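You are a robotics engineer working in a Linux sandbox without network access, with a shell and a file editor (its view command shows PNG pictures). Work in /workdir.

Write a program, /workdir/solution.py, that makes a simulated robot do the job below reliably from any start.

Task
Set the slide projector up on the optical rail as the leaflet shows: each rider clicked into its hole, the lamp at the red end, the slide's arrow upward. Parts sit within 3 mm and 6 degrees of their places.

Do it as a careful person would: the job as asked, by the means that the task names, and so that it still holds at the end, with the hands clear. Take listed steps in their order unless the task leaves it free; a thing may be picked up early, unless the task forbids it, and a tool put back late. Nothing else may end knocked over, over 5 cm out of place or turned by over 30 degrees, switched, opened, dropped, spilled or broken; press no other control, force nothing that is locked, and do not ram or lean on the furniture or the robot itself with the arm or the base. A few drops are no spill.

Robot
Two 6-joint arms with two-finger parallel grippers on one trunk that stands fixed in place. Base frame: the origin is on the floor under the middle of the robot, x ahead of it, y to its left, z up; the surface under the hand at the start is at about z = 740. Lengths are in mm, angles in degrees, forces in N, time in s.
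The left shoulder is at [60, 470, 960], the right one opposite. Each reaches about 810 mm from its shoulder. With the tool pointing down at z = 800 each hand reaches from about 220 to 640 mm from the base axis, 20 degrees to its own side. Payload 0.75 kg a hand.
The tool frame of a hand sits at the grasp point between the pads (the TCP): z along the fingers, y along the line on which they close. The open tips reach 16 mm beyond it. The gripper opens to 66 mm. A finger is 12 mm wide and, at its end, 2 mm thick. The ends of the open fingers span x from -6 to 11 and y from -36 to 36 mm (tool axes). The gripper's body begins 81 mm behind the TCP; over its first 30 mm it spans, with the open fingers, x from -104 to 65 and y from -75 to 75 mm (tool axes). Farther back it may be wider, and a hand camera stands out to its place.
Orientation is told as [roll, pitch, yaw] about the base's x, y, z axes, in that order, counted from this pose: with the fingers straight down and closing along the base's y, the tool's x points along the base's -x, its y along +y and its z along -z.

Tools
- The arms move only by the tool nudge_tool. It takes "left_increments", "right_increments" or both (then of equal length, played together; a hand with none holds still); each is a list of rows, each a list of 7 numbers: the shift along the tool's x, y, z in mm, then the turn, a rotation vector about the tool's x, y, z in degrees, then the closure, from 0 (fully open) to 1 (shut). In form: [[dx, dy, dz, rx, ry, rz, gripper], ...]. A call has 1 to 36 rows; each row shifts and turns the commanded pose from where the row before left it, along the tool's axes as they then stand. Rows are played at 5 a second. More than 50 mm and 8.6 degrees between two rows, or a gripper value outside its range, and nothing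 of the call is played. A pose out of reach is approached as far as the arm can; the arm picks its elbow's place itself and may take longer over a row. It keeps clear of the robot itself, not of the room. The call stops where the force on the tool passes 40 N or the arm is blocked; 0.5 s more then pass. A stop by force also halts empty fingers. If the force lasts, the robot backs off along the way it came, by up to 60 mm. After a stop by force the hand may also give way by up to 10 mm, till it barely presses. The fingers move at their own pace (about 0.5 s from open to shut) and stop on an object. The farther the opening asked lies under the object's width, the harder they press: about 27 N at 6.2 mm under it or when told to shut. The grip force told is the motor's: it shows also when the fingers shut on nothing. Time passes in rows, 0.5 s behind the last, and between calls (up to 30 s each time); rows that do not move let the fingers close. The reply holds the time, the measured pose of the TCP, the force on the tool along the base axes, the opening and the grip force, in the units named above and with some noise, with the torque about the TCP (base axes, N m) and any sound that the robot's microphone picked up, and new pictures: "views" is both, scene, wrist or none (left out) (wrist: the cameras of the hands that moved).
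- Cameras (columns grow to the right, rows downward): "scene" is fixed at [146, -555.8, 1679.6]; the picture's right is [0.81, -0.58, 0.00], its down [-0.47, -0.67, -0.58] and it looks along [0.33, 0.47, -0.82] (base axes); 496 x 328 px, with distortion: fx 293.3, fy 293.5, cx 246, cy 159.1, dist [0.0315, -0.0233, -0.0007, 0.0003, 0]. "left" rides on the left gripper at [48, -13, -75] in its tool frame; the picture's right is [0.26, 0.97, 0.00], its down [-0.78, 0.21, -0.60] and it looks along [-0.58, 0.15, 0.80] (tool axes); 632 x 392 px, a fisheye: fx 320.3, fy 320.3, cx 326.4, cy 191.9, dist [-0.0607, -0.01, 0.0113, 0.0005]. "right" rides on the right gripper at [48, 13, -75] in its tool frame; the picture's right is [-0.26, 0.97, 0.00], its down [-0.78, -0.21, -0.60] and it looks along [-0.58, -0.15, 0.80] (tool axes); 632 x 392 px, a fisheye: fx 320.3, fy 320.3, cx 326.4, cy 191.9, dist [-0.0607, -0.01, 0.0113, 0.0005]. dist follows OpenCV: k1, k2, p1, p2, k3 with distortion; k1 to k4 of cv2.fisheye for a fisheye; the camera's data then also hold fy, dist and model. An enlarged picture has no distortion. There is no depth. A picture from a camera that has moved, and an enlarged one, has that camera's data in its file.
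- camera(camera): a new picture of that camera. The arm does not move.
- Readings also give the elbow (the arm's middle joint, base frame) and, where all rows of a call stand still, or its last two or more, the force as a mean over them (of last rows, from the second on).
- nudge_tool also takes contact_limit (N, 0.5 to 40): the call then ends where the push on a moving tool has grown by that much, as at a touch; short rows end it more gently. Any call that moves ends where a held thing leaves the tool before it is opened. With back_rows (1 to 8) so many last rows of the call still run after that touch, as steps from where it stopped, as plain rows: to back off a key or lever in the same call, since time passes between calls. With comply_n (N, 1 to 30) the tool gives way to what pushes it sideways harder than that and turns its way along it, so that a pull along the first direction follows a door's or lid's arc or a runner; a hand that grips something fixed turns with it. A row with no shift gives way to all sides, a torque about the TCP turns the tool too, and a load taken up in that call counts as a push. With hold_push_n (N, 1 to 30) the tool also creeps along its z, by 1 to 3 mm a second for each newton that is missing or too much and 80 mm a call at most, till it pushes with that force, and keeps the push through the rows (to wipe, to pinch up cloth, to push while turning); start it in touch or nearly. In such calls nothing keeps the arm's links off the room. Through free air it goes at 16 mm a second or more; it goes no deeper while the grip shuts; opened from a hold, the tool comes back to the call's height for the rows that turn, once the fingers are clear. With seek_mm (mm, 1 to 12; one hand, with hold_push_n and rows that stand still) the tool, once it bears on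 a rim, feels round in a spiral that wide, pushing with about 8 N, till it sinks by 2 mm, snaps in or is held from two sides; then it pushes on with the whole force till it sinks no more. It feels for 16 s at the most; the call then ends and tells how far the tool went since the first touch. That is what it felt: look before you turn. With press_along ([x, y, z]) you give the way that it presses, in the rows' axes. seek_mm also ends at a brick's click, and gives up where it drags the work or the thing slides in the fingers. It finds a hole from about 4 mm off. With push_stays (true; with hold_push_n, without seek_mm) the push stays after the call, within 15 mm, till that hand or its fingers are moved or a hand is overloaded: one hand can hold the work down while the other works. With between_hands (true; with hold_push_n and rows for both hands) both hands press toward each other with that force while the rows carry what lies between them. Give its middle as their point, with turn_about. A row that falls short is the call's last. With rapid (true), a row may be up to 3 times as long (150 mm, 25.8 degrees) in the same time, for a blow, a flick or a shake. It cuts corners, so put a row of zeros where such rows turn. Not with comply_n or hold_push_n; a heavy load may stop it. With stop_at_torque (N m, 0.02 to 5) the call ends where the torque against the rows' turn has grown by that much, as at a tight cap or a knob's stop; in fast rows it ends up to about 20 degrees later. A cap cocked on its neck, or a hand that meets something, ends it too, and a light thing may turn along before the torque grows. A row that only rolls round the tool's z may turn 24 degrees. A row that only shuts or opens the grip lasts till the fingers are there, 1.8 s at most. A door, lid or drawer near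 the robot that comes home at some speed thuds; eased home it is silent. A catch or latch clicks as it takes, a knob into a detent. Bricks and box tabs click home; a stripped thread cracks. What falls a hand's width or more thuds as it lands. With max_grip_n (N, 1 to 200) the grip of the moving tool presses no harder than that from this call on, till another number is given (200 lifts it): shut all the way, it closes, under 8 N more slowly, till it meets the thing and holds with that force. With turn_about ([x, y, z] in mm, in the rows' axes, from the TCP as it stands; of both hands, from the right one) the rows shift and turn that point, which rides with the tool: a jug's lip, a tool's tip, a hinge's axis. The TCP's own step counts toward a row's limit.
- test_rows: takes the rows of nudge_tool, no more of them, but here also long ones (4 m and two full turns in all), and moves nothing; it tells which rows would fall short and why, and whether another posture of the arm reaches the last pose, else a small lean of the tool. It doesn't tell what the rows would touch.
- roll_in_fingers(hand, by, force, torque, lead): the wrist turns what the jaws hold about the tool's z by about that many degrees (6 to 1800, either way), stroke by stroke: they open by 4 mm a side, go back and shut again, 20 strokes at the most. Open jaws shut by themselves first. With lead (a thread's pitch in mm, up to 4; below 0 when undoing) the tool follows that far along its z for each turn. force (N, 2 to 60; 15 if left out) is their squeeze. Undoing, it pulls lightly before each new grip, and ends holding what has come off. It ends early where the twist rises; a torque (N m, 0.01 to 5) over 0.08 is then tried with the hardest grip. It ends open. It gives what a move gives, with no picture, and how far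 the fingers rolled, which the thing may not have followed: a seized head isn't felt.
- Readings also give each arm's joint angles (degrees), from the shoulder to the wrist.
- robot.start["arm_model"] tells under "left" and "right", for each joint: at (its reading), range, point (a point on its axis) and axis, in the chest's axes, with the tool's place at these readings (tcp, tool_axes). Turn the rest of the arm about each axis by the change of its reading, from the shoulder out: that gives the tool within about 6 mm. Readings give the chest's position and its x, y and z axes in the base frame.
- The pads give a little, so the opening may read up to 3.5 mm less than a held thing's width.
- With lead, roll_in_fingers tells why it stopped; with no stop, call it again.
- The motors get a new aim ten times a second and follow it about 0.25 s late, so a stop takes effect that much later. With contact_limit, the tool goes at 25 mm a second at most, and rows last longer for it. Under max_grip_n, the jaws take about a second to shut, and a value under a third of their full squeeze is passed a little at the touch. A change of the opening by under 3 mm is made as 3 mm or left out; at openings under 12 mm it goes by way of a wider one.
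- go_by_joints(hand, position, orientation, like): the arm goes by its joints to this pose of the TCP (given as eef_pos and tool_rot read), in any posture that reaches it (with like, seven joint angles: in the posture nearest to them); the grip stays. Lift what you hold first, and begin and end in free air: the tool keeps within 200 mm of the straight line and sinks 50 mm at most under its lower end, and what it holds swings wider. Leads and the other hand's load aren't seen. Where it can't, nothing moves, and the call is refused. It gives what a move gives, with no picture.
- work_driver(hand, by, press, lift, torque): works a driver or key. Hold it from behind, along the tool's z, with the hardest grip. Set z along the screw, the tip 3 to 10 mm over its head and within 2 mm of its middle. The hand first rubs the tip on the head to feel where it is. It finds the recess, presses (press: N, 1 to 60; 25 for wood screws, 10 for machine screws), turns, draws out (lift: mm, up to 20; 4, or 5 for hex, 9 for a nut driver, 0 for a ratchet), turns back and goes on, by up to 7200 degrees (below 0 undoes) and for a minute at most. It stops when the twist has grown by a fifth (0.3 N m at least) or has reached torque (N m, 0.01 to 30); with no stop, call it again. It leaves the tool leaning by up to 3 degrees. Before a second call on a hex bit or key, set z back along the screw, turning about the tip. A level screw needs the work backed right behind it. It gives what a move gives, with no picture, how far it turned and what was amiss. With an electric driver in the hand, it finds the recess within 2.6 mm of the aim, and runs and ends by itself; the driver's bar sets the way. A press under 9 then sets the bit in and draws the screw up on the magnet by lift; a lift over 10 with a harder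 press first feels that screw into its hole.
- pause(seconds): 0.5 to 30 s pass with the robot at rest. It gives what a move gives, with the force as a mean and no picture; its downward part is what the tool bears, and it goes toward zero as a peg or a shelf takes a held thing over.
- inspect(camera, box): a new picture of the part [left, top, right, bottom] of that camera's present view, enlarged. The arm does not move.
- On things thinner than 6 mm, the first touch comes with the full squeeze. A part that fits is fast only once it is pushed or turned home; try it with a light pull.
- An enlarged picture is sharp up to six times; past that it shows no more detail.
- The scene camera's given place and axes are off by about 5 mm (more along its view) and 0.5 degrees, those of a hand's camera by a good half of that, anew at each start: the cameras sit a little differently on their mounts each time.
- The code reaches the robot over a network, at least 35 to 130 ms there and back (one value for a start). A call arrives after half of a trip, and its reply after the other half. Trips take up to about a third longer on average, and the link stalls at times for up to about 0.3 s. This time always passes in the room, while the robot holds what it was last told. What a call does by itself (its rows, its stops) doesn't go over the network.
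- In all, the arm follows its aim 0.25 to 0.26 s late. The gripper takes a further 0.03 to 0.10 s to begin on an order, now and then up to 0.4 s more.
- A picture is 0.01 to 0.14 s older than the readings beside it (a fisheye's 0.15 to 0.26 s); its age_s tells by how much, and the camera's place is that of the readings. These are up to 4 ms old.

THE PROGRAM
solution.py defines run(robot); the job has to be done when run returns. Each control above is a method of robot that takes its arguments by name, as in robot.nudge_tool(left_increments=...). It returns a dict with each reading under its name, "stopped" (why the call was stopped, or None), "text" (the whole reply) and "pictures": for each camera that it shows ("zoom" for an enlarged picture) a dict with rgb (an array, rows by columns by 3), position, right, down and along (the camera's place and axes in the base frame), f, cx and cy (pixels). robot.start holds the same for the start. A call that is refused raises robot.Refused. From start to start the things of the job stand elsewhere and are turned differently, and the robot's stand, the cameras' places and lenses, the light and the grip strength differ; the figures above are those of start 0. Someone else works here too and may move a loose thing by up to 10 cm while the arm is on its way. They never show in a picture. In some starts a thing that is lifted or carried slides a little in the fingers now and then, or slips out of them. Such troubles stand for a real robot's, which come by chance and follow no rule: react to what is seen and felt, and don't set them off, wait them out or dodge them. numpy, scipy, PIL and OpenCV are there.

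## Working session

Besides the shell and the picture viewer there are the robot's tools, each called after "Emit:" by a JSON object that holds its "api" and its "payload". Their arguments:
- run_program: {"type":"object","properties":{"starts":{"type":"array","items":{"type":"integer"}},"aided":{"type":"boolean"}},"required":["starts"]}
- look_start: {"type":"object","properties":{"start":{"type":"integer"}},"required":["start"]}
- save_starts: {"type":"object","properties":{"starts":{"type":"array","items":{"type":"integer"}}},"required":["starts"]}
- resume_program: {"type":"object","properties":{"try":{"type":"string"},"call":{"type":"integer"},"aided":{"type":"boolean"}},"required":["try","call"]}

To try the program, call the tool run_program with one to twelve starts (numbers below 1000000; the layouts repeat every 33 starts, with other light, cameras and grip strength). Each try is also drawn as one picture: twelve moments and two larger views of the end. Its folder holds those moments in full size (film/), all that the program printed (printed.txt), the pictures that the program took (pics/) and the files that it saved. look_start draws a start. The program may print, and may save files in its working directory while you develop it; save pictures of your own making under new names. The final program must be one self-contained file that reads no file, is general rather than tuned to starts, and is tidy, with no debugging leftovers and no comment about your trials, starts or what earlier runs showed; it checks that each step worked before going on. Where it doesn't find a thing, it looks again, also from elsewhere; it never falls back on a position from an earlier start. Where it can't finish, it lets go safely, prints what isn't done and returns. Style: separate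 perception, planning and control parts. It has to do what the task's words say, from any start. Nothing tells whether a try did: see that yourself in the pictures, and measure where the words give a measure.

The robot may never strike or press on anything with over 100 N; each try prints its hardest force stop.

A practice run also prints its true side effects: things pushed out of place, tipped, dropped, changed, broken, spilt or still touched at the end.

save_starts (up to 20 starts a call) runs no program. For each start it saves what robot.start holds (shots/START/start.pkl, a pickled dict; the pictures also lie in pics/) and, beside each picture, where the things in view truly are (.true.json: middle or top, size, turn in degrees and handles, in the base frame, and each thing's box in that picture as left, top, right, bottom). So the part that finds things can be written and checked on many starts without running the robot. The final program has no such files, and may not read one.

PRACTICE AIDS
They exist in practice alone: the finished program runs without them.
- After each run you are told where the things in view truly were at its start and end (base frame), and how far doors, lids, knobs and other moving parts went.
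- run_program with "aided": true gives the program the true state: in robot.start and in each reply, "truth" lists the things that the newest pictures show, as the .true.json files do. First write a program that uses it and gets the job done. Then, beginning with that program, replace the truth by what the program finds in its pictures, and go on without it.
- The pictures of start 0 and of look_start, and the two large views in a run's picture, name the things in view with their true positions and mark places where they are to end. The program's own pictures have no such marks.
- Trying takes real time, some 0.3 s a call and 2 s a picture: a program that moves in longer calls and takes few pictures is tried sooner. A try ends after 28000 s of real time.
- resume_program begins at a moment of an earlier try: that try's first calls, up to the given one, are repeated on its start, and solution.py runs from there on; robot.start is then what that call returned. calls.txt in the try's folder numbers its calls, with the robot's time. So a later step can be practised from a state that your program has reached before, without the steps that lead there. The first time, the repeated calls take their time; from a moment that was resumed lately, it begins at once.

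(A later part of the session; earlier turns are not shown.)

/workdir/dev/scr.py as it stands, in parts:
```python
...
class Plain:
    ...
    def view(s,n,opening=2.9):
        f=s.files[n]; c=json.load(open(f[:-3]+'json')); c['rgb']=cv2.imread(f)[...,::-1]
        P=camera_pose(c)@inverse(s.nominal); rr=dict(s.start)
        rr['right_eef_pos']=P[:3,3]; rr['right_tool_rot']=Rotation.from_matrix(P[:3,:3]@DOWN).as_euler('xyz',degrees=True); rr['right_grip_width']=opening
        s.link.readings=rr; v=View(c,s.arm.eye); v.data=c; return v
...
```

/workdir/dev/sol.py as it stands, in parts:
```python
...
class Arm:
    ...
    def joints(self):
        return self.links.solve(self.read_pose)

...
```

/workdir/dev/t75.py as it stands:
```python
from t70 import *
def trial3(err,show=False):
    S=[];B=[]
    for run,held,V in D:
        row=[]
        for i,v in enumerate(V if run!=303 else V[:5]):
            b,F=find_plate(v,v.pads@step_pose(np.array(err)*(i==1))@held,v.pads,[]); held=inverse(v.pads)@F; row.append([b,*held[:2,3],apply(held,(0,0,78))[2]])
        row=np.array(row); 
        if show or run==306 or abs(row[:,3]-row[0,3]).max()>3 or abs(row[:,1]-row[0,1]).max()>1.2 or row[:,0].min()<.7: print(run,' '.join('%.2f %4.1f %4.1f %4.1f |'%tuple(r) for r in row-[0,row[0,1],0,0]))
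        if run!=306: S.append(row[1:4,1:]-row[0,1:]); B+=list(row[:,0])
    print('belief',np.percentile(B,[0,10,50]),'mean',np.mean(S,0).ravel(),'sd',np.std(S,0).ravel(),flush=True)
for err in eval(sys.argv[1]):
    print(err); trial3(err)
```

```bash
cd /workdir; cd dev; python3 - <<'E'
from scr import *
R=Plain('/workdir/keep/048_start306')
for n in sorted(R.files):
    if 590<n<716 or 855<n<945:
        R.view(n); P=R.arm.pose; print(n,R.files[n][-9:],P[:3,3].round(),'z',P[:3,2].round(2),'y',P[:3,1].round(2),R.arm.joints.round())
E
sed -n 1,260p ../src/50_plan.py
```

```text
591 right.png [ 318. -317. 1065.] z [-0.  0. -1.] y [-1.    0.04  0.  ] [ 31. -11. 101.   0.  90. -57.]
593 _zoom.png [ 433. -277.  971.] z [ 0.09  0.15 -0.99] y [-0.9   0.44 -0.01] [ 25.   8.  97.   6.  66. -42.]
598 _zoom.png [ 522. -199.  818.] z [-0.   -0.34 -0.94] y [-0.04  0.94 -0.34] [ 36.  56.  48. -16.  88.  36.]
608 _zoom.png [ 525. -219.  792.] z [-0.01 -0.34 -0.94] y [-0.04  0.94 -0.34] [ 34.  56.  53. -16.  83.  36.]
610 _zoom.png [ 484. -570.  780.] z [-0.01  0.   -1.  ] y [-0.06  1.    0.01] [-13.  33.  98.   0.  49. -17.]
620 _zoom.png [ 539. -567.  822.] z [-0.56 -0.01 -0.83] y [-0.05  1.    0.02] [ -9.  68.  28.  -7. 118. -14.]
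633 _zoom.png [ 503. -569.  786.] z [-0.53 -0.02 -0.85] y [-0.04  1.    0.  ] [-10.  56.  58.  -6.  97. -11.]
635 _zoom.png [ 507. -566.  791.] z [-0.47 -0.01 -0.88] y [-0.05  1.    0.02] [-10.  53.  61.  -5.  93. -12.]
644 _zoom.png [ 533. -566.  810.] z [-0.58 -0.01 -0.81] y [-0.05  1.    0.02] [ -9.  68.  31.  -7. 116. -14.]
656 _zoom.png [ 500. -568.  785.] z [-0.56 -0.02 -0.83] y [-0.05  1.    0.01] [-10.  57.  56.  -7.  99. -12.]
658 _zoom.png [ 506. -569.  790.] z [-0.53 -0.01 -0.85] y [-0.06  1.    0.03] [-10.  57.  56.  -6.  99. -13.]
667 _zoom.png [ 534. -569.  815.] z [-0.57 -0.01 -0.82] y [-0.05  1.    0.02] [ -9.  67.  31.  -7. 116. -14.]
679 _zoom.png [ 502. -576.  787.] z [-0.45 -0.05 -0.89] y [-0.07  1.   -0.02] [-10.  52.  65.  -7.  90. -12.]
681 _zoom.png [ 509. -567.  792.] z [-0.41 -0.01 -0.91] y [-0.05  1.    0.02] [-10.  51.  65.  -4.  88. -12.]
689 _zoom.png [ 546. -569.  845.] z [-0.53 -0.02 -0.85] y [-0.05  1.    0.02] [ -9.  67.  24.  -7. 120. -14.]
701 _zoom.png [ 488. -565.  809.] z [ 0.06  0.   -1.  ] y [-0.07  1.   -0.  ] [-13.  28. 101.   1.  48. -18.]
711 _zoom.png [ 482. -566.  787.] z [ 0.08  0.   -1.  ] y [0.02 1.   0.  ] [-13.  29. 104.   2.  43. -14.]
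713 _zoom.png [ 492. -568.  788.] z [ 0.14 -0.   -0.99] y [-0.06  1.   -0.01] [-14.  29. 104.   3.  39. -19.]
867 _zoom.png [ 354. -118.  926.] z [ 0.01  0.14 -0.99] y [-1.   -0.06 -0.02] [ 48.  19.  91.   5.  64. -47.]
869 right.png [ 250. -162.  986.] z [ 0.1   0.14 -0.98] y [-0.83  0.55 -0.01] [ 59.  -4. 110.  -1.  64.   3.]
872 _zoom.png [ 275. -142.  978.] z [ 0.32  0.11 -0.94] y [-0.39  0.92 -0.02] [ 64.  -1. 109. -16.  58.  47.]
874 _zoom.png [277. -83. 982.] z [ 0.31  0.15 -0.94] y [-0.46  0.89 -0.01] [ 67.   8.  98. -15.  60.  45.]
876 _zoom.png [279. -36. 981.] z [ 0.3   0.16 -0.94] y [-0.5   0.87 -0.01] [ 69.  16.  87. -14.  63.  43.]
879 _zoom.png [279.  61. 977.] z [ 0.35 -0.1  -0.93] y [-0.07  0.99 -0.13] [ 75.  59.  11. -22. 109.  62.]
884 _zoom.png [ 546. -567.  848.] z [-0.52 -0.01 -0.85] y [-0.05  1.    0.02] [ -9.  66.  25.  -6. 120. -14.]
896 _zoom.png [ 505. -568.  789.] z [-0.45 -0.04 -0.89] y [-0.06  1.   -0.02] [ -9.  52.  64.  -7.  90. -11.]
898 _zoom.png [ 514. -570.  789.] z [ 0.01 -0.4  -0.92] y [-1.   -0.07  0.02] [ -3.  36.  94. -31.  52. -77.]
907 _zoom.png [ 513. -543.  796.] z [-0.   -0.7  -0.71] y [ 1.    0.04 -0.04] [  8.  41.  93. -50.  65. 125.]
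917 _zoom.png [ 522. -582.  787.] z [ 0.01 -0.74 -0.67] y [ 1.    0.06 -0.06] [  5.  44.  91. -56.  64. 125.]
919 right.png [ 359. -233.  870.] z [-0.01  0.71 -0.71] y [1.   0.05 0.03] [ 18.  12. 127.  66.  48.  54.]
921 _zoom.png [ 357. -233.  856.] z [-0.01  0.7  -0.71] y [1.   0.04 0.03] [ 18.  14. 128.  68.  46.  52.]
929 _zoom.png [ 361. -233.  833.] z [-0.02  0.7  -0.72] y [1.   0.04 0.01] [ 18.  19. 127.  70.  45.  48.]
937 _zoom.png [ 359. -270.  855.] z [-0.01  0.69 -0.72] y [1.   0.04 0.02] [ 12.  13. 130.  64.  49.  50.]
941 right.png [ 248. -166.  988.] z [ 0.11  0.15 -0.98] y [-0.83  0.56 -0.01] [ 59.  -5. 111.  -1.  64.   3.]
943 _zoom.png [ 282. -243.  961.] z [ 0.31  0.15 -0.94] y [-0.47  0.88 -0.02] [ 51. -15. 128. -11.  49.  28.]
# =============================================================================
# Planning: grasps, routes, stops on the way, and the rail's place
# =============================================================================

FINE = Grid(2.0)
STAND_OFF = 45.0
HOVER = 15.0
HARDEST = 45.0


class Obstacles:
    """Height maps of the scene, grown by several margins. Beyond the table's sides and back there may be walls."""

    MARGINS = ((2, 0.3), (6, 2), (12, 5), (18, 12), (26, 20))
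    TRUNK = np.select([length(abs(FINE.places) - (60, 470)) < 105, FINE.places[..., 0] < 178], [935, 832]).astype("f4")

    def __init__(self, scene, without=None):
        ground = scene.ground
        heights = np.maximum(GROUND.at(ground.heights, FINE.places), self.TRUNK)
        boxes = [box for shape, frame in scene.solids(without, with_lost=True) for box in apply(frame, shape.corners)]
        for box in sorted(boxes, key=lambda box: box[:, 2].max()):
            FINE.paint(heights, box, box[:, 2].max())
        self.layers = np.dstack([cv2.dilate(heights, FINE.disc(radius)) + rise for radius, rise in self.MARGINS])
        self.unknown = ground.table + np.minimum(1.5 * depth_in(ground.strange), 260)
        self.table, self.beyond = ground.table, ground.beyond

    def cost(self, frames, opening):
        """For each tool pose: 0 in the clear, more near things, infinite where the gripper would touch them."""
        skin = gripper_skin(opening)
        tiers = 2 * (skin[:, 2:] < -15) + np.arange(3)
        costs = []
        for batch in np.array_split(frames, len(frames) // 2000 + 1):
            points = skin @ batch[:, :3, :3].swapaxes(1, 2) + batch[:, None, :3, 3]
            tops = np.take_along_axis(FINE.at(self.layers, points), tiers[None], 2)
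            depths = (tops - points[..., 2:]).max(1)
            doubt = np.maximum((GROUND.at(self.unknown, points) - points[..., 2]).max(1), 0) / 20
            doubt += np.minimum(GROUND.at(self.beyond, points).max(1), 20) / 2
            costs.append(np.where(depths[:, 0] > 0, np.inf, np.clip(depths[:, 1:] / 4, 0, 1) @ [1.2, 0.4] + doubt))
        return np.concatenate(costs)

    def lift(self, points):
        """How far these points must rise to pass safely over everything."""
        tops = np.maximum(FINE.at(self.layers, points)[:, -1], GROUND.at(self.unknown, points))
        return max((np.maximum(tops + 12, self.table + 62) - points[:, 2]).max(), 0)


def nearest_arm(arms, place):
    return min(arms, key=lambda arm: length(place[:2] - arm.links.shoulder[:2]))


def route(arm, obstacles, end, skin):
    """Tool poses that lead to the end pose, with these points of the tool above all obstacles."""
    links = arm.links
    first, last = links.solve(arm.pose), links.solve(end)
    frames = links.forward(np.linspace(first, last, 2 + int((abs(last - first) / [3, 4, 5, 7, 7, 7]).max())))
    heights = np.array([frame[2, 3] + obstacles.lift(apply(frame, skin)) for frame in frames])
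    frames[:, 2, 3] = np.minimum(np.maximum.accumulate(heights), np.maximum.accumulate(heights[::-1])[::-1])
    return [*links.pulled_in(frames), end]


def viewpoint(arm, obstacles, target, bearing, tilt, distance):
    """A tool pose from which the camera sees the target, about from this side and at this slant."""
    mount, outward = arm.eye.mount[:3, 3], heading(target - arm.links.shoulder)
    frames, costs = [], []
    for way, slant, aside in itertools.product(range(-90, 91, 15), range(-10, 41, 10), (15, 25, 35, 45)):
        rotation = turn(EZ * (outward + way)) @ turn(-EY * slant) @ DOWN
        ray = turn(unit(np.cross(mount, EZ)) * aside) @ EZ
        frames.append(pose(rotation, target - rotation @ (mount + distance * ray)))
        costs.append(((way - bearing) / 25) ** 2 + ((slant - tilt) / 12) ** 2 + ((aside - 22) / 18) ** 2
                     + max(slant + aside - 60, 0) + max(target[2] + 150 - frames[-1][2, 3], 0))
    frames = np.array(frames)
    costs += np.minimum(arm.links.strain(frames) + (3 * obstacles.cost(frames, FULL_OPENING) if obstacles else 0), 1e3)
    return arm.links.pulled_in(frames[costs.argmin()])


def tool_pose(across, along, point, contact):
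    """The pose of a tool that closes across and points along these directions, with its contact at the point."""
    return pose(np.column_stack([np.cross(across, along), across, along]), point) @ shift(*-np.array(contact))


@cache
def grasps(shape, pinch):
    """The tool poses (part's frame) at which only the pads touch the part."""
    tips = finger_skin([0], opening_for(pinch.width) - 4, 4, 1.5)
    openings = (pinch.width + 1, opening_for(pinch.width))
    skin = np.vstack([finger_skin(range(0, 64, 4), opening, 7, 1.5) for opening in openings]
                     + [tips - EZ * back for back in range(-1, 60, 4)])
    frames = [tool_pose(across, turn(pinch.axis * angle) @ np.roll(pinch.axis, 1), pinch.point, PAD)
              for across in (pinch.axis, -pinch.axis) for angle in np.arange(0, 360, 7.5)]
    return [frame for frame in frames if shape.distance(apply(frame, skin)).min() > 0]


class Hold:
    """A way to hold or press a part: the arm, the pinch, and the poses of the tool and the leading foot on the part."""

    def __init__(self, part, arm, pinch, grasp):
        self.part, self.arm, self.pinch, self.grasp, self.width = part, arm, pinch, grasp, pinch.width
        self.foot = spin()

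    @property
    def cost(self):
        """The pinch's own cost, and a growing one for the times that holds like this one failed."""
        failures = sum(np.mean([other.pinch is self.pinch, other.grasp[:3, 2] @ self.grasp[:3, 2] > 0.9])
                       for other in self.part.failed_holds if other.arm is self.arm)
        return self.pinch.cost + failures ** 1.6


class Stop:
    """A pose at which a part can be let go, on the table or twisted so in a seat, and the price of halting there."""

    def __init__(self, frame, price, seat=None, twist=None):
        self.frame, self.price, self.seat, self.twist = frame, price, seat, twist


def holds_of(part, arms):
    return [Hold(part, arm, pinch, grasp) for arm in arms for pinch in part.kind.pinches
            for grasp in grasps(part.kind.shape, pinch)]


def hold_costs(holds, frames, obstacles):
    """For each pose of the part and each hold, how hard it is to take or leave the part there."""
    columns = []
    for (arm, pinch), group in itertools.groupby(holds, key=lambda hold: (hold.arm, hold.pinch)):
        group = list(group)
        tools = np.array(frames)[:, None] @ np.array([hold.grasp for hold in group])
        slant = angle_between(tools[..., :3, 2], -EZ)
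        costs = np.where(slant < 95, (slant / 50) ** 4 + (tools[..., 2, 0] + 0.25) ** 2, np.inf)
        opening, shut = opening_for(pinch.width), pinch.width - 2
        for term in (lambda frames: arm.links.strain(frames) / 2,
                     lambda frames: arm.links.strain(shift(z=group[0].part.kind.entry + 15) @ frames) / 2,
                     lambda frames: np.maximum(obstacles.cost(frames, opening), obstacles.cost(frames, shut)),
                     lambda frames: obstacles.cost(frames @ shift(z=-0.6 * STAND_OFF), opening) / 3):
            live = costs < 15
            costs[live] += term(tools[live])
            costs[~live] = np.inf
        columns.append(costs)
    return np.hstack(columns)


def stop_costs(holds, stops, obstacles, rise=0):
    """The hold costs for letting go this far above these stops. The hand's camera has to see a seat under the part."""
    costs = rise / 2 + hold_costs(holds, [shift(z=rise) @ stop.frame for stop in stops], obstacles)
    backs = np.linalg.inv([hold.grasp @ hold.arm.eye.mount for hold in holds])
    for row, stop in zip(costs, stops):
        if stop.seat:
            mouth = (inverse(stop.twist) @ shift(z=-HOVER - 10))[:, 3]
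            margin = holds[0].arm.eye.lens.project(backs[:, :3] @ mouth)[:, 1]
            row += np.where(margin < 5, np.inf, np.maximum(40 - margin, 0) / 20)
    return costs


def seat_stops(scene, part):
    """The poses in free seats at which the part keeps clear of its neighbours."""
    stops = [Stop(scene.rail.frame @ seat.frame @ twist, 4, seat, twist) for seat, twist in scene.openings(part)]
    fellows = [other for other in scene.mounted(part) if other.kind.entry == part.kind.entry]
    return [stop for stop in stops if all(
        other.kind.shape.distance(apply(inverse(other.frame) @ stop.frame, part.kind.shape.skin[0])).min() > 4
        for other in fellows)]


def table_stops(scene, part, arms, keep_clear=None):
    """Poses at which the part can lie on free, level spots within easy reach."""
    ground, shape = scene.ground, part.kind.shape
    free = ground.top & (ground.strange == 0) & (ground.plain | (ground.boards == 0))
    free &= clear_of(box for other, frame in scene.solids(part) for box in apply(frame, other.corners)) > 0
    if keep_clear is not None:
        free &= ~keep_clear
    room = np.minimum(depth_in(free), 10 + depth_in(ground.boards) + depth_in(ground.boards == 0))
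    cramp = np.maximum(shape.radius + 30 - room, 0) + np.where(room < 0.8 * shape.radius + 8, np.inf, 0)
    cramp += np.maximum(110 - depth_in(ground.top), 0)
    stretches = [abs(length(GROUND.places - arm.links.shoulder[:2]) - 470) / 5 for arm in arms]
    stops = []
    for stretch in 2 * [np.maximum(*stretches), *stretches]:
        cell = np.unravel_index((cramp + stretch).argmin(), GROUND.size)
        if np.isfinite(cramp[cell]):
            for side, yaw in itertools.product(part.kind.sides, range(0, 360, 30)):
                frame = lay(shape, turn(EZ * yaw) @ face_down(side), GROUND.places[cell], ground.heights[cell])
                stops.append(Stop(frame, 7 if part.kind.fixture and side[2] else 2.5))
            cramp[length(GROUND.places - GROUND.places[cell]) < 70] = np.inf
    return stops


class Leg:
    """One carry of a part, and the cost of the whole way that it begins."""

    def __init__(self, cost, hold, stop):
        self.cost, self.hold, self.stop = cost, hold, stop


def plan_carry(scene, part, arms, goals, held=None):
    """The first leg of the cheapest way to one of the goals, by stops at which the grasp is changed."""
    if not goals:
        return Leg(np.inf, held, None)
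    obstacles, holds = Obstacles(scene, part), holds_of(part, arms)
    hold_prices = np.array([hold.cost for hold in holds])
    first_holds = [held] if held else holds
    taking = np.zeros(1) if held else hold_prices + hold_costs(holds, [part.frame], obstacles)[0]
    stops, costs = goals, stop_costs(holds, goals, obstacles)
    to_go = np.array([angle_apart(part.frame, goal.frame) / 180 for goal in goals])
    to_go *= 1.5 if part.kind.fixture else 0.2

    def best_leg():
        leaving = np.min([stop_costs([held], stops, obstacles, rise) for rise in (0, 3, 6)], 0) if held else costs
        totals = taking + leaving + to_go[:, None]
        row, column = np.unravel_index(totals.argmin(), totals.shape)
        return Leg(totals[row, column], first_holds[column], stops[row])

    leg = best_leg()
    if leg.cost > taking.min() + (costs + hold_prices + to_go[:, None]).min() + 2.5:
        halts = table_stops(scene, part, arms) + ([] if part.kind is RIDER else seat_stops(scene, part))
        stops, costs = goals + halts, np.vstack([costs, stop_costs(holds, halts, obstacles)])
        to_go = np.r_[to_go, np.full(len(halts), np.inf)]
        prices = np.array([stop.price for stop in stops])
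        for _ in range(4):
            to_go = np.minimum(to_go, prices + (costs + hold_prices + (costs + to_go[:, None]).min(0)).min(1))
        leg = best_leg()
    return leg


def find_blocker(scene, part, arms, goals):
    """A loose part that has to go before this one can be taken to its goals, if there is one."""
    cleared = copy.copy(scene)
    others = (other for other in scene.loose() if other is not part)
    for other in sorted(others, key=lambda other: length(other.middle - part.middle))[:3]:
        cleared.parts = [kept for kept in cleared.parts if kept is not other]
        if plan_carry(cleared, part, arms, goals).cost <= HARDEST:
            return other
    return None


def plan_press(scene, part, arms):
    """The easiest way to set the fingertips on the crown of a part that is in its seat.

    A rider that leans is pressed on its high side, though not so far out that the rail could tip.
    """
    crown, holds = part.kind.crown, []
    if part.kind is RIDER and part.leans:
        high, hole = unit((EZ - part.up) @ scene.rail.frame[:3, :3] * [1, 1, 0]), part.seat.hole[:3, 3]
        crown = Pinch(np.cross(EZ, high), np.clip(hole + crown.point + 12 * high, -149, 149) - hole, 12)
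    edge = 4.8 if part.kind in (RIDER, LAMP) else 1.5
    for arm, across, slant in itertools.product(arms, (crown.axis, -crown.axis), (-22, -11, 0, 11, 22)):
        stance = tool_pose(across, turn(across * slant) @ -EZ, crown.point, FINGERTIP + np.sign(slant) * edge * EX)
        holds.append(Hold(part, arm, crown, inverse(part.twist) @ stance))
    costs = hold_costs(holds, [part.frame], Obstacles(scene, part))[0]
    strains = [hold.arm.links.strain(part.frame @ hold.grasp) for hold in holds]
    return holds[np.argmin(np.minimum(costs, 20) + np.minimum(strains, 50))]


def next_probe(misses):
    """Where to aim next in a seat's mouth, given the spots at which the part did not go in (nan: says nothing)."""
    spots = np.stack(np.meshgrid(*2 * [np.linspace(-4, 4, 33)]), -1)
    odds = np.exp(-0.5 * (length(spots) / 1.3) ** 2)
    for miss in misses:
        odds *= 1 - 0.85 / (1 + (np.nanmax(abs(spots - miss), axis=-1) / 1.2) ** 6)
    return spots.reshape(-1, 2)[cv2.GaussianBlur(odds, (0, 0), 3.5).argmax()]
```

```bash
cd /workdir; cat src/40_scene.py; grep -n "def audit" -B2 -A75 src/70_scout.py
```

```text
# =============================================================================
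# The scene: what is known about the parts, and where the leaflet wants them
# =============================================================================

class Part:
    """One part: lost, loose, held, or in a seat.

    In a seat it is turned by its twist and short of the bottom by its gap, and up is the way that it points.
    """

    def __init__(self, kind):
        self.kind = kind
        self.frame, self.lost, self.sought = None, True, False
        self.seat, self.twist, self.gap = None, None, 0.0
        self.clicked, self.up, self.presses = False, EZ, 0
        self.failed_holds = []

    @property
    def leans(self):
        return angle_between(self.up, EZ) > (1.3 if self.kind is RIDER else 1.8)

    @property
    def is_home(self):
        if self.kind is RIDER:
            return (self.clicked and not self.leans) or (self.gap < 2 and self.presses > 2)
        return self.gap < max(2, self.kind.entry / 11) and not self.leans

    def encloses(self, kind, frame):
        """Whether a part that seems to be at this pose is really just a piece of this one."""
        centres = apply(inverse(self.frame) @ frame, kind.shape.corners.mean(1))
        return (length(self.middle - apply(frame, kind.shape.middle)) < 12
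                or kind is HOLDER and (self.kind.shape.distance(centres) < 2.5).mean() > 0.6)

    @property
    def middle(self):
        return apply(self.frame, self.kind.shape.middle)

    @property
    def corners(self):
        return apply(self.frame, self.kind.shape.corners).reshape(-1, 3)

    @property
    def stands(self):
        return fixtures(self.kind, self.frame)


class Seat:
    """The place of one part on the rail; base is the seat of the part that carries it.

    The part is brought in along the slope, which keeps the filter away from the lamp's body.
    """

    def __init__(self, kind, station, offset, base=None):
        self.kind, self.station, self.base = kind, station, base
        self.hole = shift(HOLES[station], 0, 34)
        self.frame = (self.hole if base is None else base.frame) @ offset
        self.slope = EZ + 0.3 * EX * (kind is FILTER)
        self.name = f"{kind.name} at station {station + 1}"

    def accepts(self, kind, twist):
        return (kind is self.kind and (kind is not SLIDE or twist[2, 2] > 0.5)
                and any(np.allclose(twist, twin, atol=1e-6) for twin in kind.twins))


def leaflet():
    """All seats, in the order of the leaflet's steps; stations count from the red end."""
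    riders = [Seat(RIDER, i, shift(z=-12)) for i in range(len(HOLES))]
    stems = [Seat(kind, i, shift(z=18), riders[i]) for i, kind in enumerate((LAMP, HOLDER, HOLDER, HOLDER, SCREEN))]
    mounts = [Seat(kind, i, shift(21 if stems[i].kind is LAMP else 0, 0, 42), stems[i])
              for i, kind in enumerate((FILTER, CONDENSER, SLIDE, OBJECTIVE))]
    return riders + stems + mounts


class Scene:
    def __init__(self):
        self.seats = leaflet()
        self.parts = [Part(seat.kind) for seat in self.seats]
        self.rail = Part(RAIL)
        self.empty_stands = []
        self.ground = None

    def occupant(self, seat):
        return next((part for part in self.parts if part.seat is seat), None)

    def is_filled(self, seat):
        part = self.occupant(seat)
        return part is not None and seat.accepts(part.kind, part.twist)

    def is_done(self, seat):
        return self.is_filled(seat) and self.occupant(seat).is_home

    def is_ready(self, seat):
        return seat.base is None or self.is_done(seat.base)

    def loose(self):
        return [part for part in self.parts if not part.lost and part.seat is None]

    def mounted(self, without=None):
        return [self.rail, *(part for part in self.parts if part.seat and part is not without)]

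    def column(self, station):
        """The parts that stand on each other at a station, from the rider up."""
        return [self.occupant(seat) for seat in self.seats if seat.station == station and self.occupant(seat)]

    def place_rail(self, frame):
        self.rail.frame = pose(turn(EZ * heading(frame[:3, 0])), (*frame[:2, 3], self.ground.table))
        self.rail.lost = False
        for part in self.parts:
            if part.seat:
                self.settle(part)

    def settle(self, part):
        part.frame = shift(z=0 if part.is_home else part.gap) @ self.rail.frame @ part.seat.frame @ part.twist

    def solids(self, without=None, with_lost=False):
        """Shapes and poses of everything that is known to stand on the table, but for one part."""
        parts = [part for part in [self.rail, *self.parts]
                 if part is not without and part.frame is not None and (with_lost or not part.lost)]
        return [solid for part in parts for solid in [(part.kind.shape, part.frame), *part.stands]] + self.empty_stands

    def neighbours(self, place, without=None):
        return [(shape, frame) for shape, frame in self.solids(without)
                if length(apply(frame, shape.middle) - place) < shape.radius + 90]

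    def host(self, seat):
        return self.rail if seat.base is None else self.occupant(seat.base)

    def assembly(self, origin, parts):
        """These mounted parts as one shape, counted from a pose on the rail."""
        return Shape.joined([(part.kind.shape, inverse(self.rail.frame @ origin) @ part.frame) for part in parts])

    def openings(self, part):
        """The free seats that the part fits into, with each twist that fits."""
        quarters = [spin(z=angle) for angle in (0, 90, 180, 270)]
        twists = {RIDER.entry: HALF_TURNS, HOLDER.entry: quarters, SLIDE.entry: SLIDE.twins}[part.kind.entry]
        return [(seat, twist) for seat in self.seats for twist in twists
                if seat.kind.entry == part.kind.entry and self.is_ready(seat) and self.occupant(seat) in (None, part)]

    def seats_near(self, part, frame):
        """The poses in free seats into which a part at this pose may have fallen."""
        homes = [self.rail.frame @ seat.frame @ twist for seat, twist in self.openings(part)]
        return [home for home in homes if angle_apart(home, frame) < 30
                and length((apply(home, part.kind.shape.middle) - apply(frame, part.kind.shape.middle))[:2]) < 25]

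    def floors(self, place):
        """The heights on which a part at this place may rest."""
        floor = GROUND.at(self.ground.heights, place)
        if (abs(apply(inverse(self.rail.frame), place)[:2]) < (185, 40)).all():
            return [floor, floor + 28, floor + 56]
        return [floor]

    def discover(self, kind, frame):
        """Notes that a lost part is at this pose, and forgets parts that turn out to be pieces of it."""
        found = min((part for part in self.parts if part.lost and part.kind is kind),
                    key=lambda part: 1e3 if part.frame is None else length(part.middle - frame[:3, 3]))
        self.put(found, frame)
        for part in self.loose():
            if part is not found and found.encloses(part.kind, part.frame):
                self.lose(part)
                part.frame = None

    def put(self, part, frame):
        """Notes where a part was seen, and whether that is in a seat."""
        part.frame, part.lost, part.seat, part.up = frame, False, None, EZ
        for seat, twist in self.openings(part):
            home = self.rail.frame @ seat.frame @ twist
            miss = part.middle - apply(home, part.kind.shape.middle)
            if length(miss[:2]) < 5 and -7 < miss[2] < part.kind.entry - 5 and angle_apart(home, frame) < 8:
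                part.seat, part.twist, part.gap = seat, twist, miss[2]
                self.settle(part)

    def lose(self, part):
        """Notes that a part, with all that it carried, is not where it was."""
        for other in self.parts:
            if part.seat and other.seat and other.seat.base is part.seat:
                self.lose(other)
        part.lost, part.seat, part.sought, part.clicked = True, None, False, False


def find_column(view, scene, seat):
    """Fits all the parts at a seat's station as one. Gives the fit, and how they are displaced (base frame)."""
    parts, foot = scene.column(seat.station), scene.rail.frame @ seat.hole
    others = [(part.kind.shape, part.frame) for part in scene.mounted() if part not in parts]
    fit = view.match(scene.assembly(seat.hole, parts), foot, [4, 4, 2, 3, 3, 1.5], others)
    return fit, fit.frame @ inverse(foot)
192-            scene.lose(part)
193-
194:    def audit(self):
195-        """Measures the rail's place anew with a free hand, and checks that all that was put on it is still there."""
196-        scene, hold = self.scene, self.mover.hold
197-        arms = sorted((arm for arm in self.arms if not (hold and hold.arm is arm)),
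198-                      key=lambda arm: arm not in self.mover.away)
199-        scene.rail.lost = True
200-        for arm, bearing in itertools.product(arms, (0, 40, -40)):
201-            if scene.rail.lost:
202-                self.go_to_see(arm, scene.rail.middle, bearing, 10, 360)
203-                self.measure_rail(arm.eye.glance())
204-        if scene.rail.lost:
205-            raise Trouble("the rail was not found")
206-        columns = filter(None, map(scene.column, range(len(HOLES))))
207-        for parts in sorted(columns, key=lambda parts: length(parts[0].middle - arms[0].links.shoulder)):
208-            self.check_column(nearest_arm(arms, parts[0].middle), parts)
```

```bash
cd /workdir; for d in runs/03[0-9]_* runs/04[17]_*; do [ -f $d/dbg.txt ] && { n=$(grep -c "heard.*snap" $d/dbg.txt); u=$(grep "SEATED rider" $d/dbg.txt | grep -vc clicked); [ $n -ne 5 -o $u -gt 0 ] && echo $d snaps $n unclicked $u; }; done; grep -h "TRUE END" runs/*/dbg.txt | cut -c1-260 | tail -22
```

```text
runs/034_start251 snaps 4 unclicked 0
runs/034_start261 snaps 4 unclicked 0
runs/035_start262 snaps 5 unclicked 1
runs/035_start265 snaps 5 unclicked 3
runs/035_start266 snaps 5 unclicked 2
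runs/036_start270 snaps 5 unclicked 1
runs/036_start275 snaps 5 unclicked 1
[ 713  960s r1159] TRUE END 14 hou1 [-0.5 -0.4  1. ] t1 fil1 [-1.5 -1.   1. ] t2 rid1 [ 0.5 -0.4  1. ] t1 sli3 [1.5 0.7 0. ] t0
[ 792 1071s r1287] TRUE END 14 fil1 [-0.5  0.2 -0. ] t1 hol2 [-0.5 -0.3 -0. ] t1 len2 [-0.5 -0.3 -0. ] t1 rid2 [-0.5  0.7 -0. ] t1 hol3 [-1.5 -0.8  1. ] t1 sli3 [-1.5 -0.8  1. ] t1 rid3 [-0.5  0.2  1. ] t1 hol4 [-1.5  0.5 -0. ] t1 len4 [-1.5  0.5 -0. ] t1 rid4
[ 801 1096s r1311] TRUE END 14 fil1 [-0.5 -0.3 -0. ] t1 hol3 [-0.5 -0.7 -0. ] t1 sli3 [-0.5 -0.7 -0. ] t1 rid3 [-0.5  0.3 -0. ] t1
[ 698  860s r1070] TRUE END 14 fil1 [ 0.5 -0.3  0. ] t1 hol2 [-0.5  0.6  0. ] t1 len2 [-1.5  0.5  0. ] t1 rid2 [-0.5 -0.4  0. ] t1 hol3 [-0.5 -0.4  0. ] t1 sli3 [-1.5 -0.4  0. ] t1 rid3 [-0.5 -0.4  0. ] t1 scr5 [-0.5  0.9  0. ] t1 rid5 [-0.5 -0.1  0. ] t1
[ 722  923s r1161] TRUE END 14 fil1 [-0.5  0.4  0. ] t2 hol2 [-0.5 -0.4  0. ] t1 len2 [-0.5 -0.4  0. ] t1 rid2 [-0.5 -0.4  0. ] t1 hol4 [-1.5  0.3  0. ] t1 len4 [-2.5  1.2  0. ] t1 rid4 [-0.5  0.3  0. ] t1
[ 764  984s r1218] TRUE END 14 fil1 [ 0.5 -0.7  1. ] t1 hol3 [-0.5 -0.8 -0. ] t1 sli3 [-1.5 -0.8 -0. ] t1 rid3 [ 0.5 -0.8 -0. ] t1
[ 806 1047s r1286] TRUE END 14 hol2 [ 0.5 -0.2 -0. ] t1 len2 [ 0.5 -0.2 -0. ] t1 rid2 [-0.5 -0.2 -0. ] t1 hol3 [-0.5  0.2 -0. ] t1 sli3 [-1.5  0.2 -0. ] t1 rid3 [-0.5  0.2 -0. ] t1
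[ 840 1092s r1342] TRUE END 14 hou1 [-0.5 -0.9  1. ] t1 fil1 [-1.5 -1.8  1. ] t2 rid1 [0.5 0.1 1. ] t1 scr5 [-1.5 -0.1  0. ] t1 rid5 [-0.5 -0.   0. ] t1
[ 706  916s r1106] TRUE END 14 fil1 [-0.5 -0.3  0. ] t1
[ 742 1010s r1187] TRUE END 14 hou1 [-0.5 -1.1 -0. ] t1 fil1 [-0.5 -1.4 -0. ] t1 rid1 [-0.5 -0.1 -0. ] t1
[ 697  872s r1234] TRUE END 14 fil1 [-0.5  0.4  1. ] t1
[ 764 1013s r1745] TRUE END 14 scr5 [0.5 0.6 0. ] t1 rid5 [0.5 0.6 0. ] t1
[ 785 1099s r1502] TRUE END 14 fil1 [ 0.5  0.7 -0. ] t1
[ 738  984s r1333] TRUE END 14 fil1 [-0.5  0.1  0. ] t1 scr5 [-0.5  0.6  0. ] t1 rid5 [-0.5  0.6  0. ] t1
[ 779 1067s r1417] TRUE END 14 sli3 [ 0.5 -1.6  0. ] t0 hol4 [ 0.6 -1.5  0. ] t0
[1029 1611s r1938] TRUE END 12
[ 986 1307s r1810] TRUE END 14 fil1 [0.1 0.3 1. ] t1 hol3 [-0.5  0.5  0. ] t1 sli3 [-0.5  0.5  0. ] t1 rid3 [0.5 0.4 0. ] t1 hol4 [-0.3  0.3  0. ] t1 len4 [-0.3  0.3  0. ] t1 rid4 [0.7 0.2 0. ] t1
[ 904 1451s r1776] TRUE END 13 hou1 [-0.5 -1.1  0. ] t1 fil1 [-0.5 -1.2  0. ] t1 rid1 [-0.5 -0.1  0. ] t1 hol2 [-0.5  0.5  1. ] t0 len2 [ 0.5 -0.5  1. ] t0 rid2 [-0.5  0.5  1. ] t0 hol3 [-0.5 -0.9  0. ] t1 rid3 [-0.5  0.1  0. ] t1 scr5 [-1.5  0.1  0. ] t1 rid5
[ 658  826s r 850] TRUE END 14 fil1 [0.9 0.5 0. ] t1
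[ 770 1013s r1101] TRUE END 14 fil1 [-0.6  0.3  1. ] t1
[ 678  827s r 905] TRUE END 14 hou1 [0.4 1.1 1. ] t2 fil1 [0.4 1.5 0. ] t1 rid1 [-0.5  0.   1. ] t2 scr5 [-0.5  0.1  0. ] t1 rid5 [-0.5  0.1  0. ] t1
[ 676  859s r 939] TRUE END 14
```

```bash
cd /workdir; ls src keep; grep -n "def persist" -A48 src/90_job.py; grep -n "TRIES\|patience\|PATIENCE" src/*.py
```

```text
keep:
040_start292
040_start293
040_start294
040_start295
040_start296
040_start297
040_start298
040_start299
040_start300
040_start301
040_start302
040_start303
047_start292
047_start302
048_start304
048_start305
048_start306
048_start307
048_start308
048_start309
048_start310
048_start311
048_start312
048_start313
048_start314
048_start315
solution_040.py
solution_048.py

src:
00_head.py
05_kin.py
10_shape.py
12_kit.py
15_gripper.py
20_picture.py
25_eye.py
30_ground.py
35_find.py
40_scene.py
50_plan.py
55_haul.py
60_arm.py
70_scout.py
80_hand.py
90_job.py
19:    def persist(self, step, *arguments):
20-        """Repeats a step till it says that nothing is left to do, and tells whether it did."""
21-        for _ in range(min(self.TRIES, self.patience)):
22-            try:
23-                self.recover()
24-                finished = step(*arguments)
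25-                self.troubles = 0
26-                if finished:
27-                    return True
28-            except self.MISHAPS as trouble:
29-                print(f"Trying again: {trouble}.")
30-                self.troubles += 1
31-                self.patience -= 1
32-        return False
33-
34-    def recover(self):
35-        """Gets the hands clear after trouble, and looks for what is lost."""
36-        scene = self.scene
37-        if scene.ground is None:
38-            return
39-        if self.troubles:
40-            self.clear_hands(keep_load=self.troubles < 3)
41-        if scene.rail.lost:
42-            self.scout.audit()
43-        for part in scene.parts:
44-            if part.lost and not part.sought:
45-                self.put_away()
46-                self.scout.search_for(part)
47-
48-    def clear_hands(self, keep_load):
49-        """Takes empty hands away from what they may touch, and notes a load that has fallen."""
50-        mover, fitter, hold = self.mover, self.fitter, self.mover.hold
51-        if hold:
52-            hold.arm.play([], rest=4)
53-            fitter.load_corners()
54-            if not fitter.has_load():
55-                mover.hold = None
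56-                self.scene.lose(hold.part)
57-            elif not keep_load:
58-                hold.part.failed_holds.append(hold)
59-                self.put_away()
60-        for arm in mover.away if mover.hold is None else ():
61-            if Obstacles(self.scene).cost(arm.pose[None], arm.opening)[0] > 0:
62-                with contextlib.suppress(Trouble):
63-                    fitter.release(arm, arm.opening - 8)
64-
65-    def put_away(self):
66-        """Lays down what is held, as it is held, on the nearest free spot."""
67-        hold, scene = self.mover.hold, self.scene
src/90_job.py:8:    TRIES, PRESSES, ROUNDS, PATIENCE = 9, 4, 4, 45
src/90_job.py:17:        self.troubles, self.patience = 0, self.PATIENCE
src/90_job.py:21:        for _ in range(min(self.TRIES, self.patience)):
src/90_job.py:31:                self.patience -= 1
```

```bash
cd /workdir; cat src/90_job.py
```

```text
# =============================================================================
# The job
# =============================================================================

class Builder:
    """Works through the leaflet, and gets out of trouble where a step fails."""

    TRIES, PRESSES, ROUNDS, PATIENCE = 9, 4, 4, 45
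    MISHAPS = (Trouble, ValueError, LookupError, cv2.error)

    def __init__(self, robot):
        link = Link(robot)
        self.arms = [Arm(link, "left"), Arm(link, "right")]
        self.scene = Scene()
        self.mover = Mover(self.arms, self.scene)
        self.scout, self.fitter = Scout(self.mover), Fitter(self.mover)
        self.troubles, self.patience = 0, self.PATIENCE

    def persist(self, step, *arguments):
        """Repeats a step till it says that nothing is left to do, and tells whether it did."""
        for _ in range(min(self.TRIES, self.patience)):
            try:
                self.recover()
                finished = step(*arguments)
                self.troubles = 0
                if finished:
                    return True
            except self.MISHAPS as trouble:
                print(f"Trying again: {trouble}.")
                self.troubles += 1
                self.patience -= 1
        return False

    def recover(self):
        """Gets the hands clear after trouble, and looks for what is lost."""
        scene = self.scene
        if scene.ground is None:
            return
        if self.troubles:
            self.clear_hands(keep_load=self.troubles < 3)
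        if scene.rail.lost:
            self.scout.audit()
        for part in scene.parts:
            if part.lost and not part.sought:
                self.put_away()
                self.scout.search_for(part)

    def clear_hands(self, keep_load):
        """Takes empty hands away from what they may touch, and notes a load that has fallen."""
        mover, fitter, hold = self.mover, self.fitter, self.mover.hold
        if hold:
            hold.arm.play([], rest=4)
            fitter.load_corners()
            if not fitter.has_load():
                mover.hold = None
                self.scene.lose(hold.part)
            elif not keep_load:
                hold.part.failed_holds.append(hold)
                self.put_away()
        for arm in mover.away if mover.hold is None else ():
            if Obstacles(self.scene).cost(arm.pose[None], arm.opening)[0] > 0:
                with contextlib.suppress(Trouble):
                    fitter.release(arm, arm.opening - 8)

    def put_away(self):
        """Lays down what is held, as it is held, on the nearest free spot."""
        hold, scene = self.mover.hold, self.scene
        if hold is None:
            return
        self.fitter.load_corners()
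        part, shape = hold.part, hold.part.kind.shape
        spot = min((apply(stop.frame, shape.middle) for stop in table_stops(scene, part, [hold.arm] * 2)),
                   key=lambda spot: length(spot - part.middle), default=part.middle)
        floor, shoulder = scene.floors(spot)[0], hold.arm.links.shoulder
        attitude = turn(EZ * (heading(spot - shoulder) - heading(part.middle - shoulder))) @ part.frame[:3, :3]
        self.mover.move(hold.arm, lay(shape, attitude, spot, floor + 30) @ hold.grasp)
        self.fitter.lower(floor)
        scene.lose(part)

    def carry(self, parts, goals_of):
        """Takes the handiest of these parts one leg toward its goals. Tells whether there was a way."""
        scene, fitter = self.scene, self.fitter
        if self.mover.hold and self.mover.hold.part not in parts:
            self.put_away()
            return True
        if self.mover.hold is None:
            leg = min((plan_carry(scene, part, self.arms, goals_of(part)) for part in parts), key=lambda leg: leg.cost)
            if leg.cost > HARDEST:
                return False
            fitter.pick(leg.hold)
        hold = self.mover.hold
        leg = plan_carry(scene, hold.part, self.arms, goals_of(hold.part), hold)
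        if leg.cost > HARDEST:
            hold.part.failed_holds.append(hold)
            self.put_away()
            raise Trouble(f"the {hold.part.kind.name} could not be brought to its place as it was held")
        if leg.stop.seat:
            fitter.insert(leg.stop)
        else:
            fitter.set_down(leg.stop.frame)
        return True

    def move_aside(self, parts, area):
        """Takes one of these parts out of an area, if it can be with the same side up."""
        def goals_of(part):
            stops = table_stops(self.scene, part, self.arms, area)
            return [stop for stop in stops if stop.frame[2, :3] @ part.frame[2, :3] > 0.6] or stops

        return self.carry(parts, goals_of)

    def make_room(self, part, goals):
        blocker = find_blocker(self.scene, part, self.arms, goals)
        return blocker is not None and self.move_aside([blocker], length(GROUND.places - part.middle[:2]) < 220)

    def survey(self):
        for arm in self.arms:
            arm.anchor()
        self.scout.survey()
        return True

    def bring_rail(self):
        move = RailPlanner(self.scene, self.arms).next_move()
        if move is None:
            return True
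        hold, frames, blockers = move
        if not blockers and self.mover.hold is None:
            self.fitter.haul(hold, frames)
            return False
        swept = np.any([length(GROUND.places - frame[:2, 3]) < 170 for frame in frames], axis=0)
        return not self.move_aside(blockers, swept)

    def fill(self, seat):
        scene = self.scene
        if scene.is_done(seat) or not scene.is_ready(seat):
            return True
        if scene.is_filled(seat):
            if scene.occupant(seat).presses >= self.PRESSES:
                return True
            self.put_away()
            self.fitter.press(plan_press(scene, scene.occupant(seat), self.arms))
            return False

        def goals_of(part):
            return [stop for stop in seat_stops(scene, part)
                    if stop.seat is seat and seat.accepts(part.kind, stop.twist)]

        parts = sorted((part for part in scene.parts if part.kind is seat.kind and not part.lost
                        and not (part.seat and scene.is_filled(part.seat))),
                       key=lambda part: part.middle @ scene.rail.frame[:3, 0])
        arms = [nearest_arm(self.arms, part.middle) for part in parts]
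        handiest = [part for part, arm in zip(parts, arms) if arm is arms[0] or self.mover.hold]
        return not parts or not (self.carry(handiest, goals_of) or self.carry(parts, goals_of)
                                 or self.make_room(parts[0], goals_of(parts[0])))

    def check(self):
        self.put_away()
        self.scout.audit()
        for part in self.scene.parts:
            part.sought, part.presses = False, min(part.presses, self.PRESSES - 1)
        return True

    def withdraw(self):
        """Lays down what is held and parks both arms."""
        for _ in range(3):
            try:
                if self.scene.ground:
                    self.clear_hands(keep_load=False)
                for arm in self.mover.away:
                    self.mover.park(arm)
                return
            except self.MISHAPS as trouble:
                print(f"Trying again: {trouble}.")

    def undone(self):
        return [seat.name for seat in self.scene.seats if not self.scene.is_done(seat)]

    def build(self):
        """Tells whether a last look bore out what is known of the scene."""
        if not self.persist(self.survey):
            return False
        self.persist(self.bring_rail)
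        for _ in range(self.ROUNDS):
            for seat in self.scene.seats:
                self.persist(self.fill, seat)
            if self.persist(self.check) and not self.undone():
                return True
        return False


def run(robot):
    builder, done = Builder(robot), False
    try:
        done = builder.build()
    finally:
        builder.withdraw()
        print("The projector is set up." if done else "Not done: " + ", ".join(builder.undone() or ["the last check"]))
```

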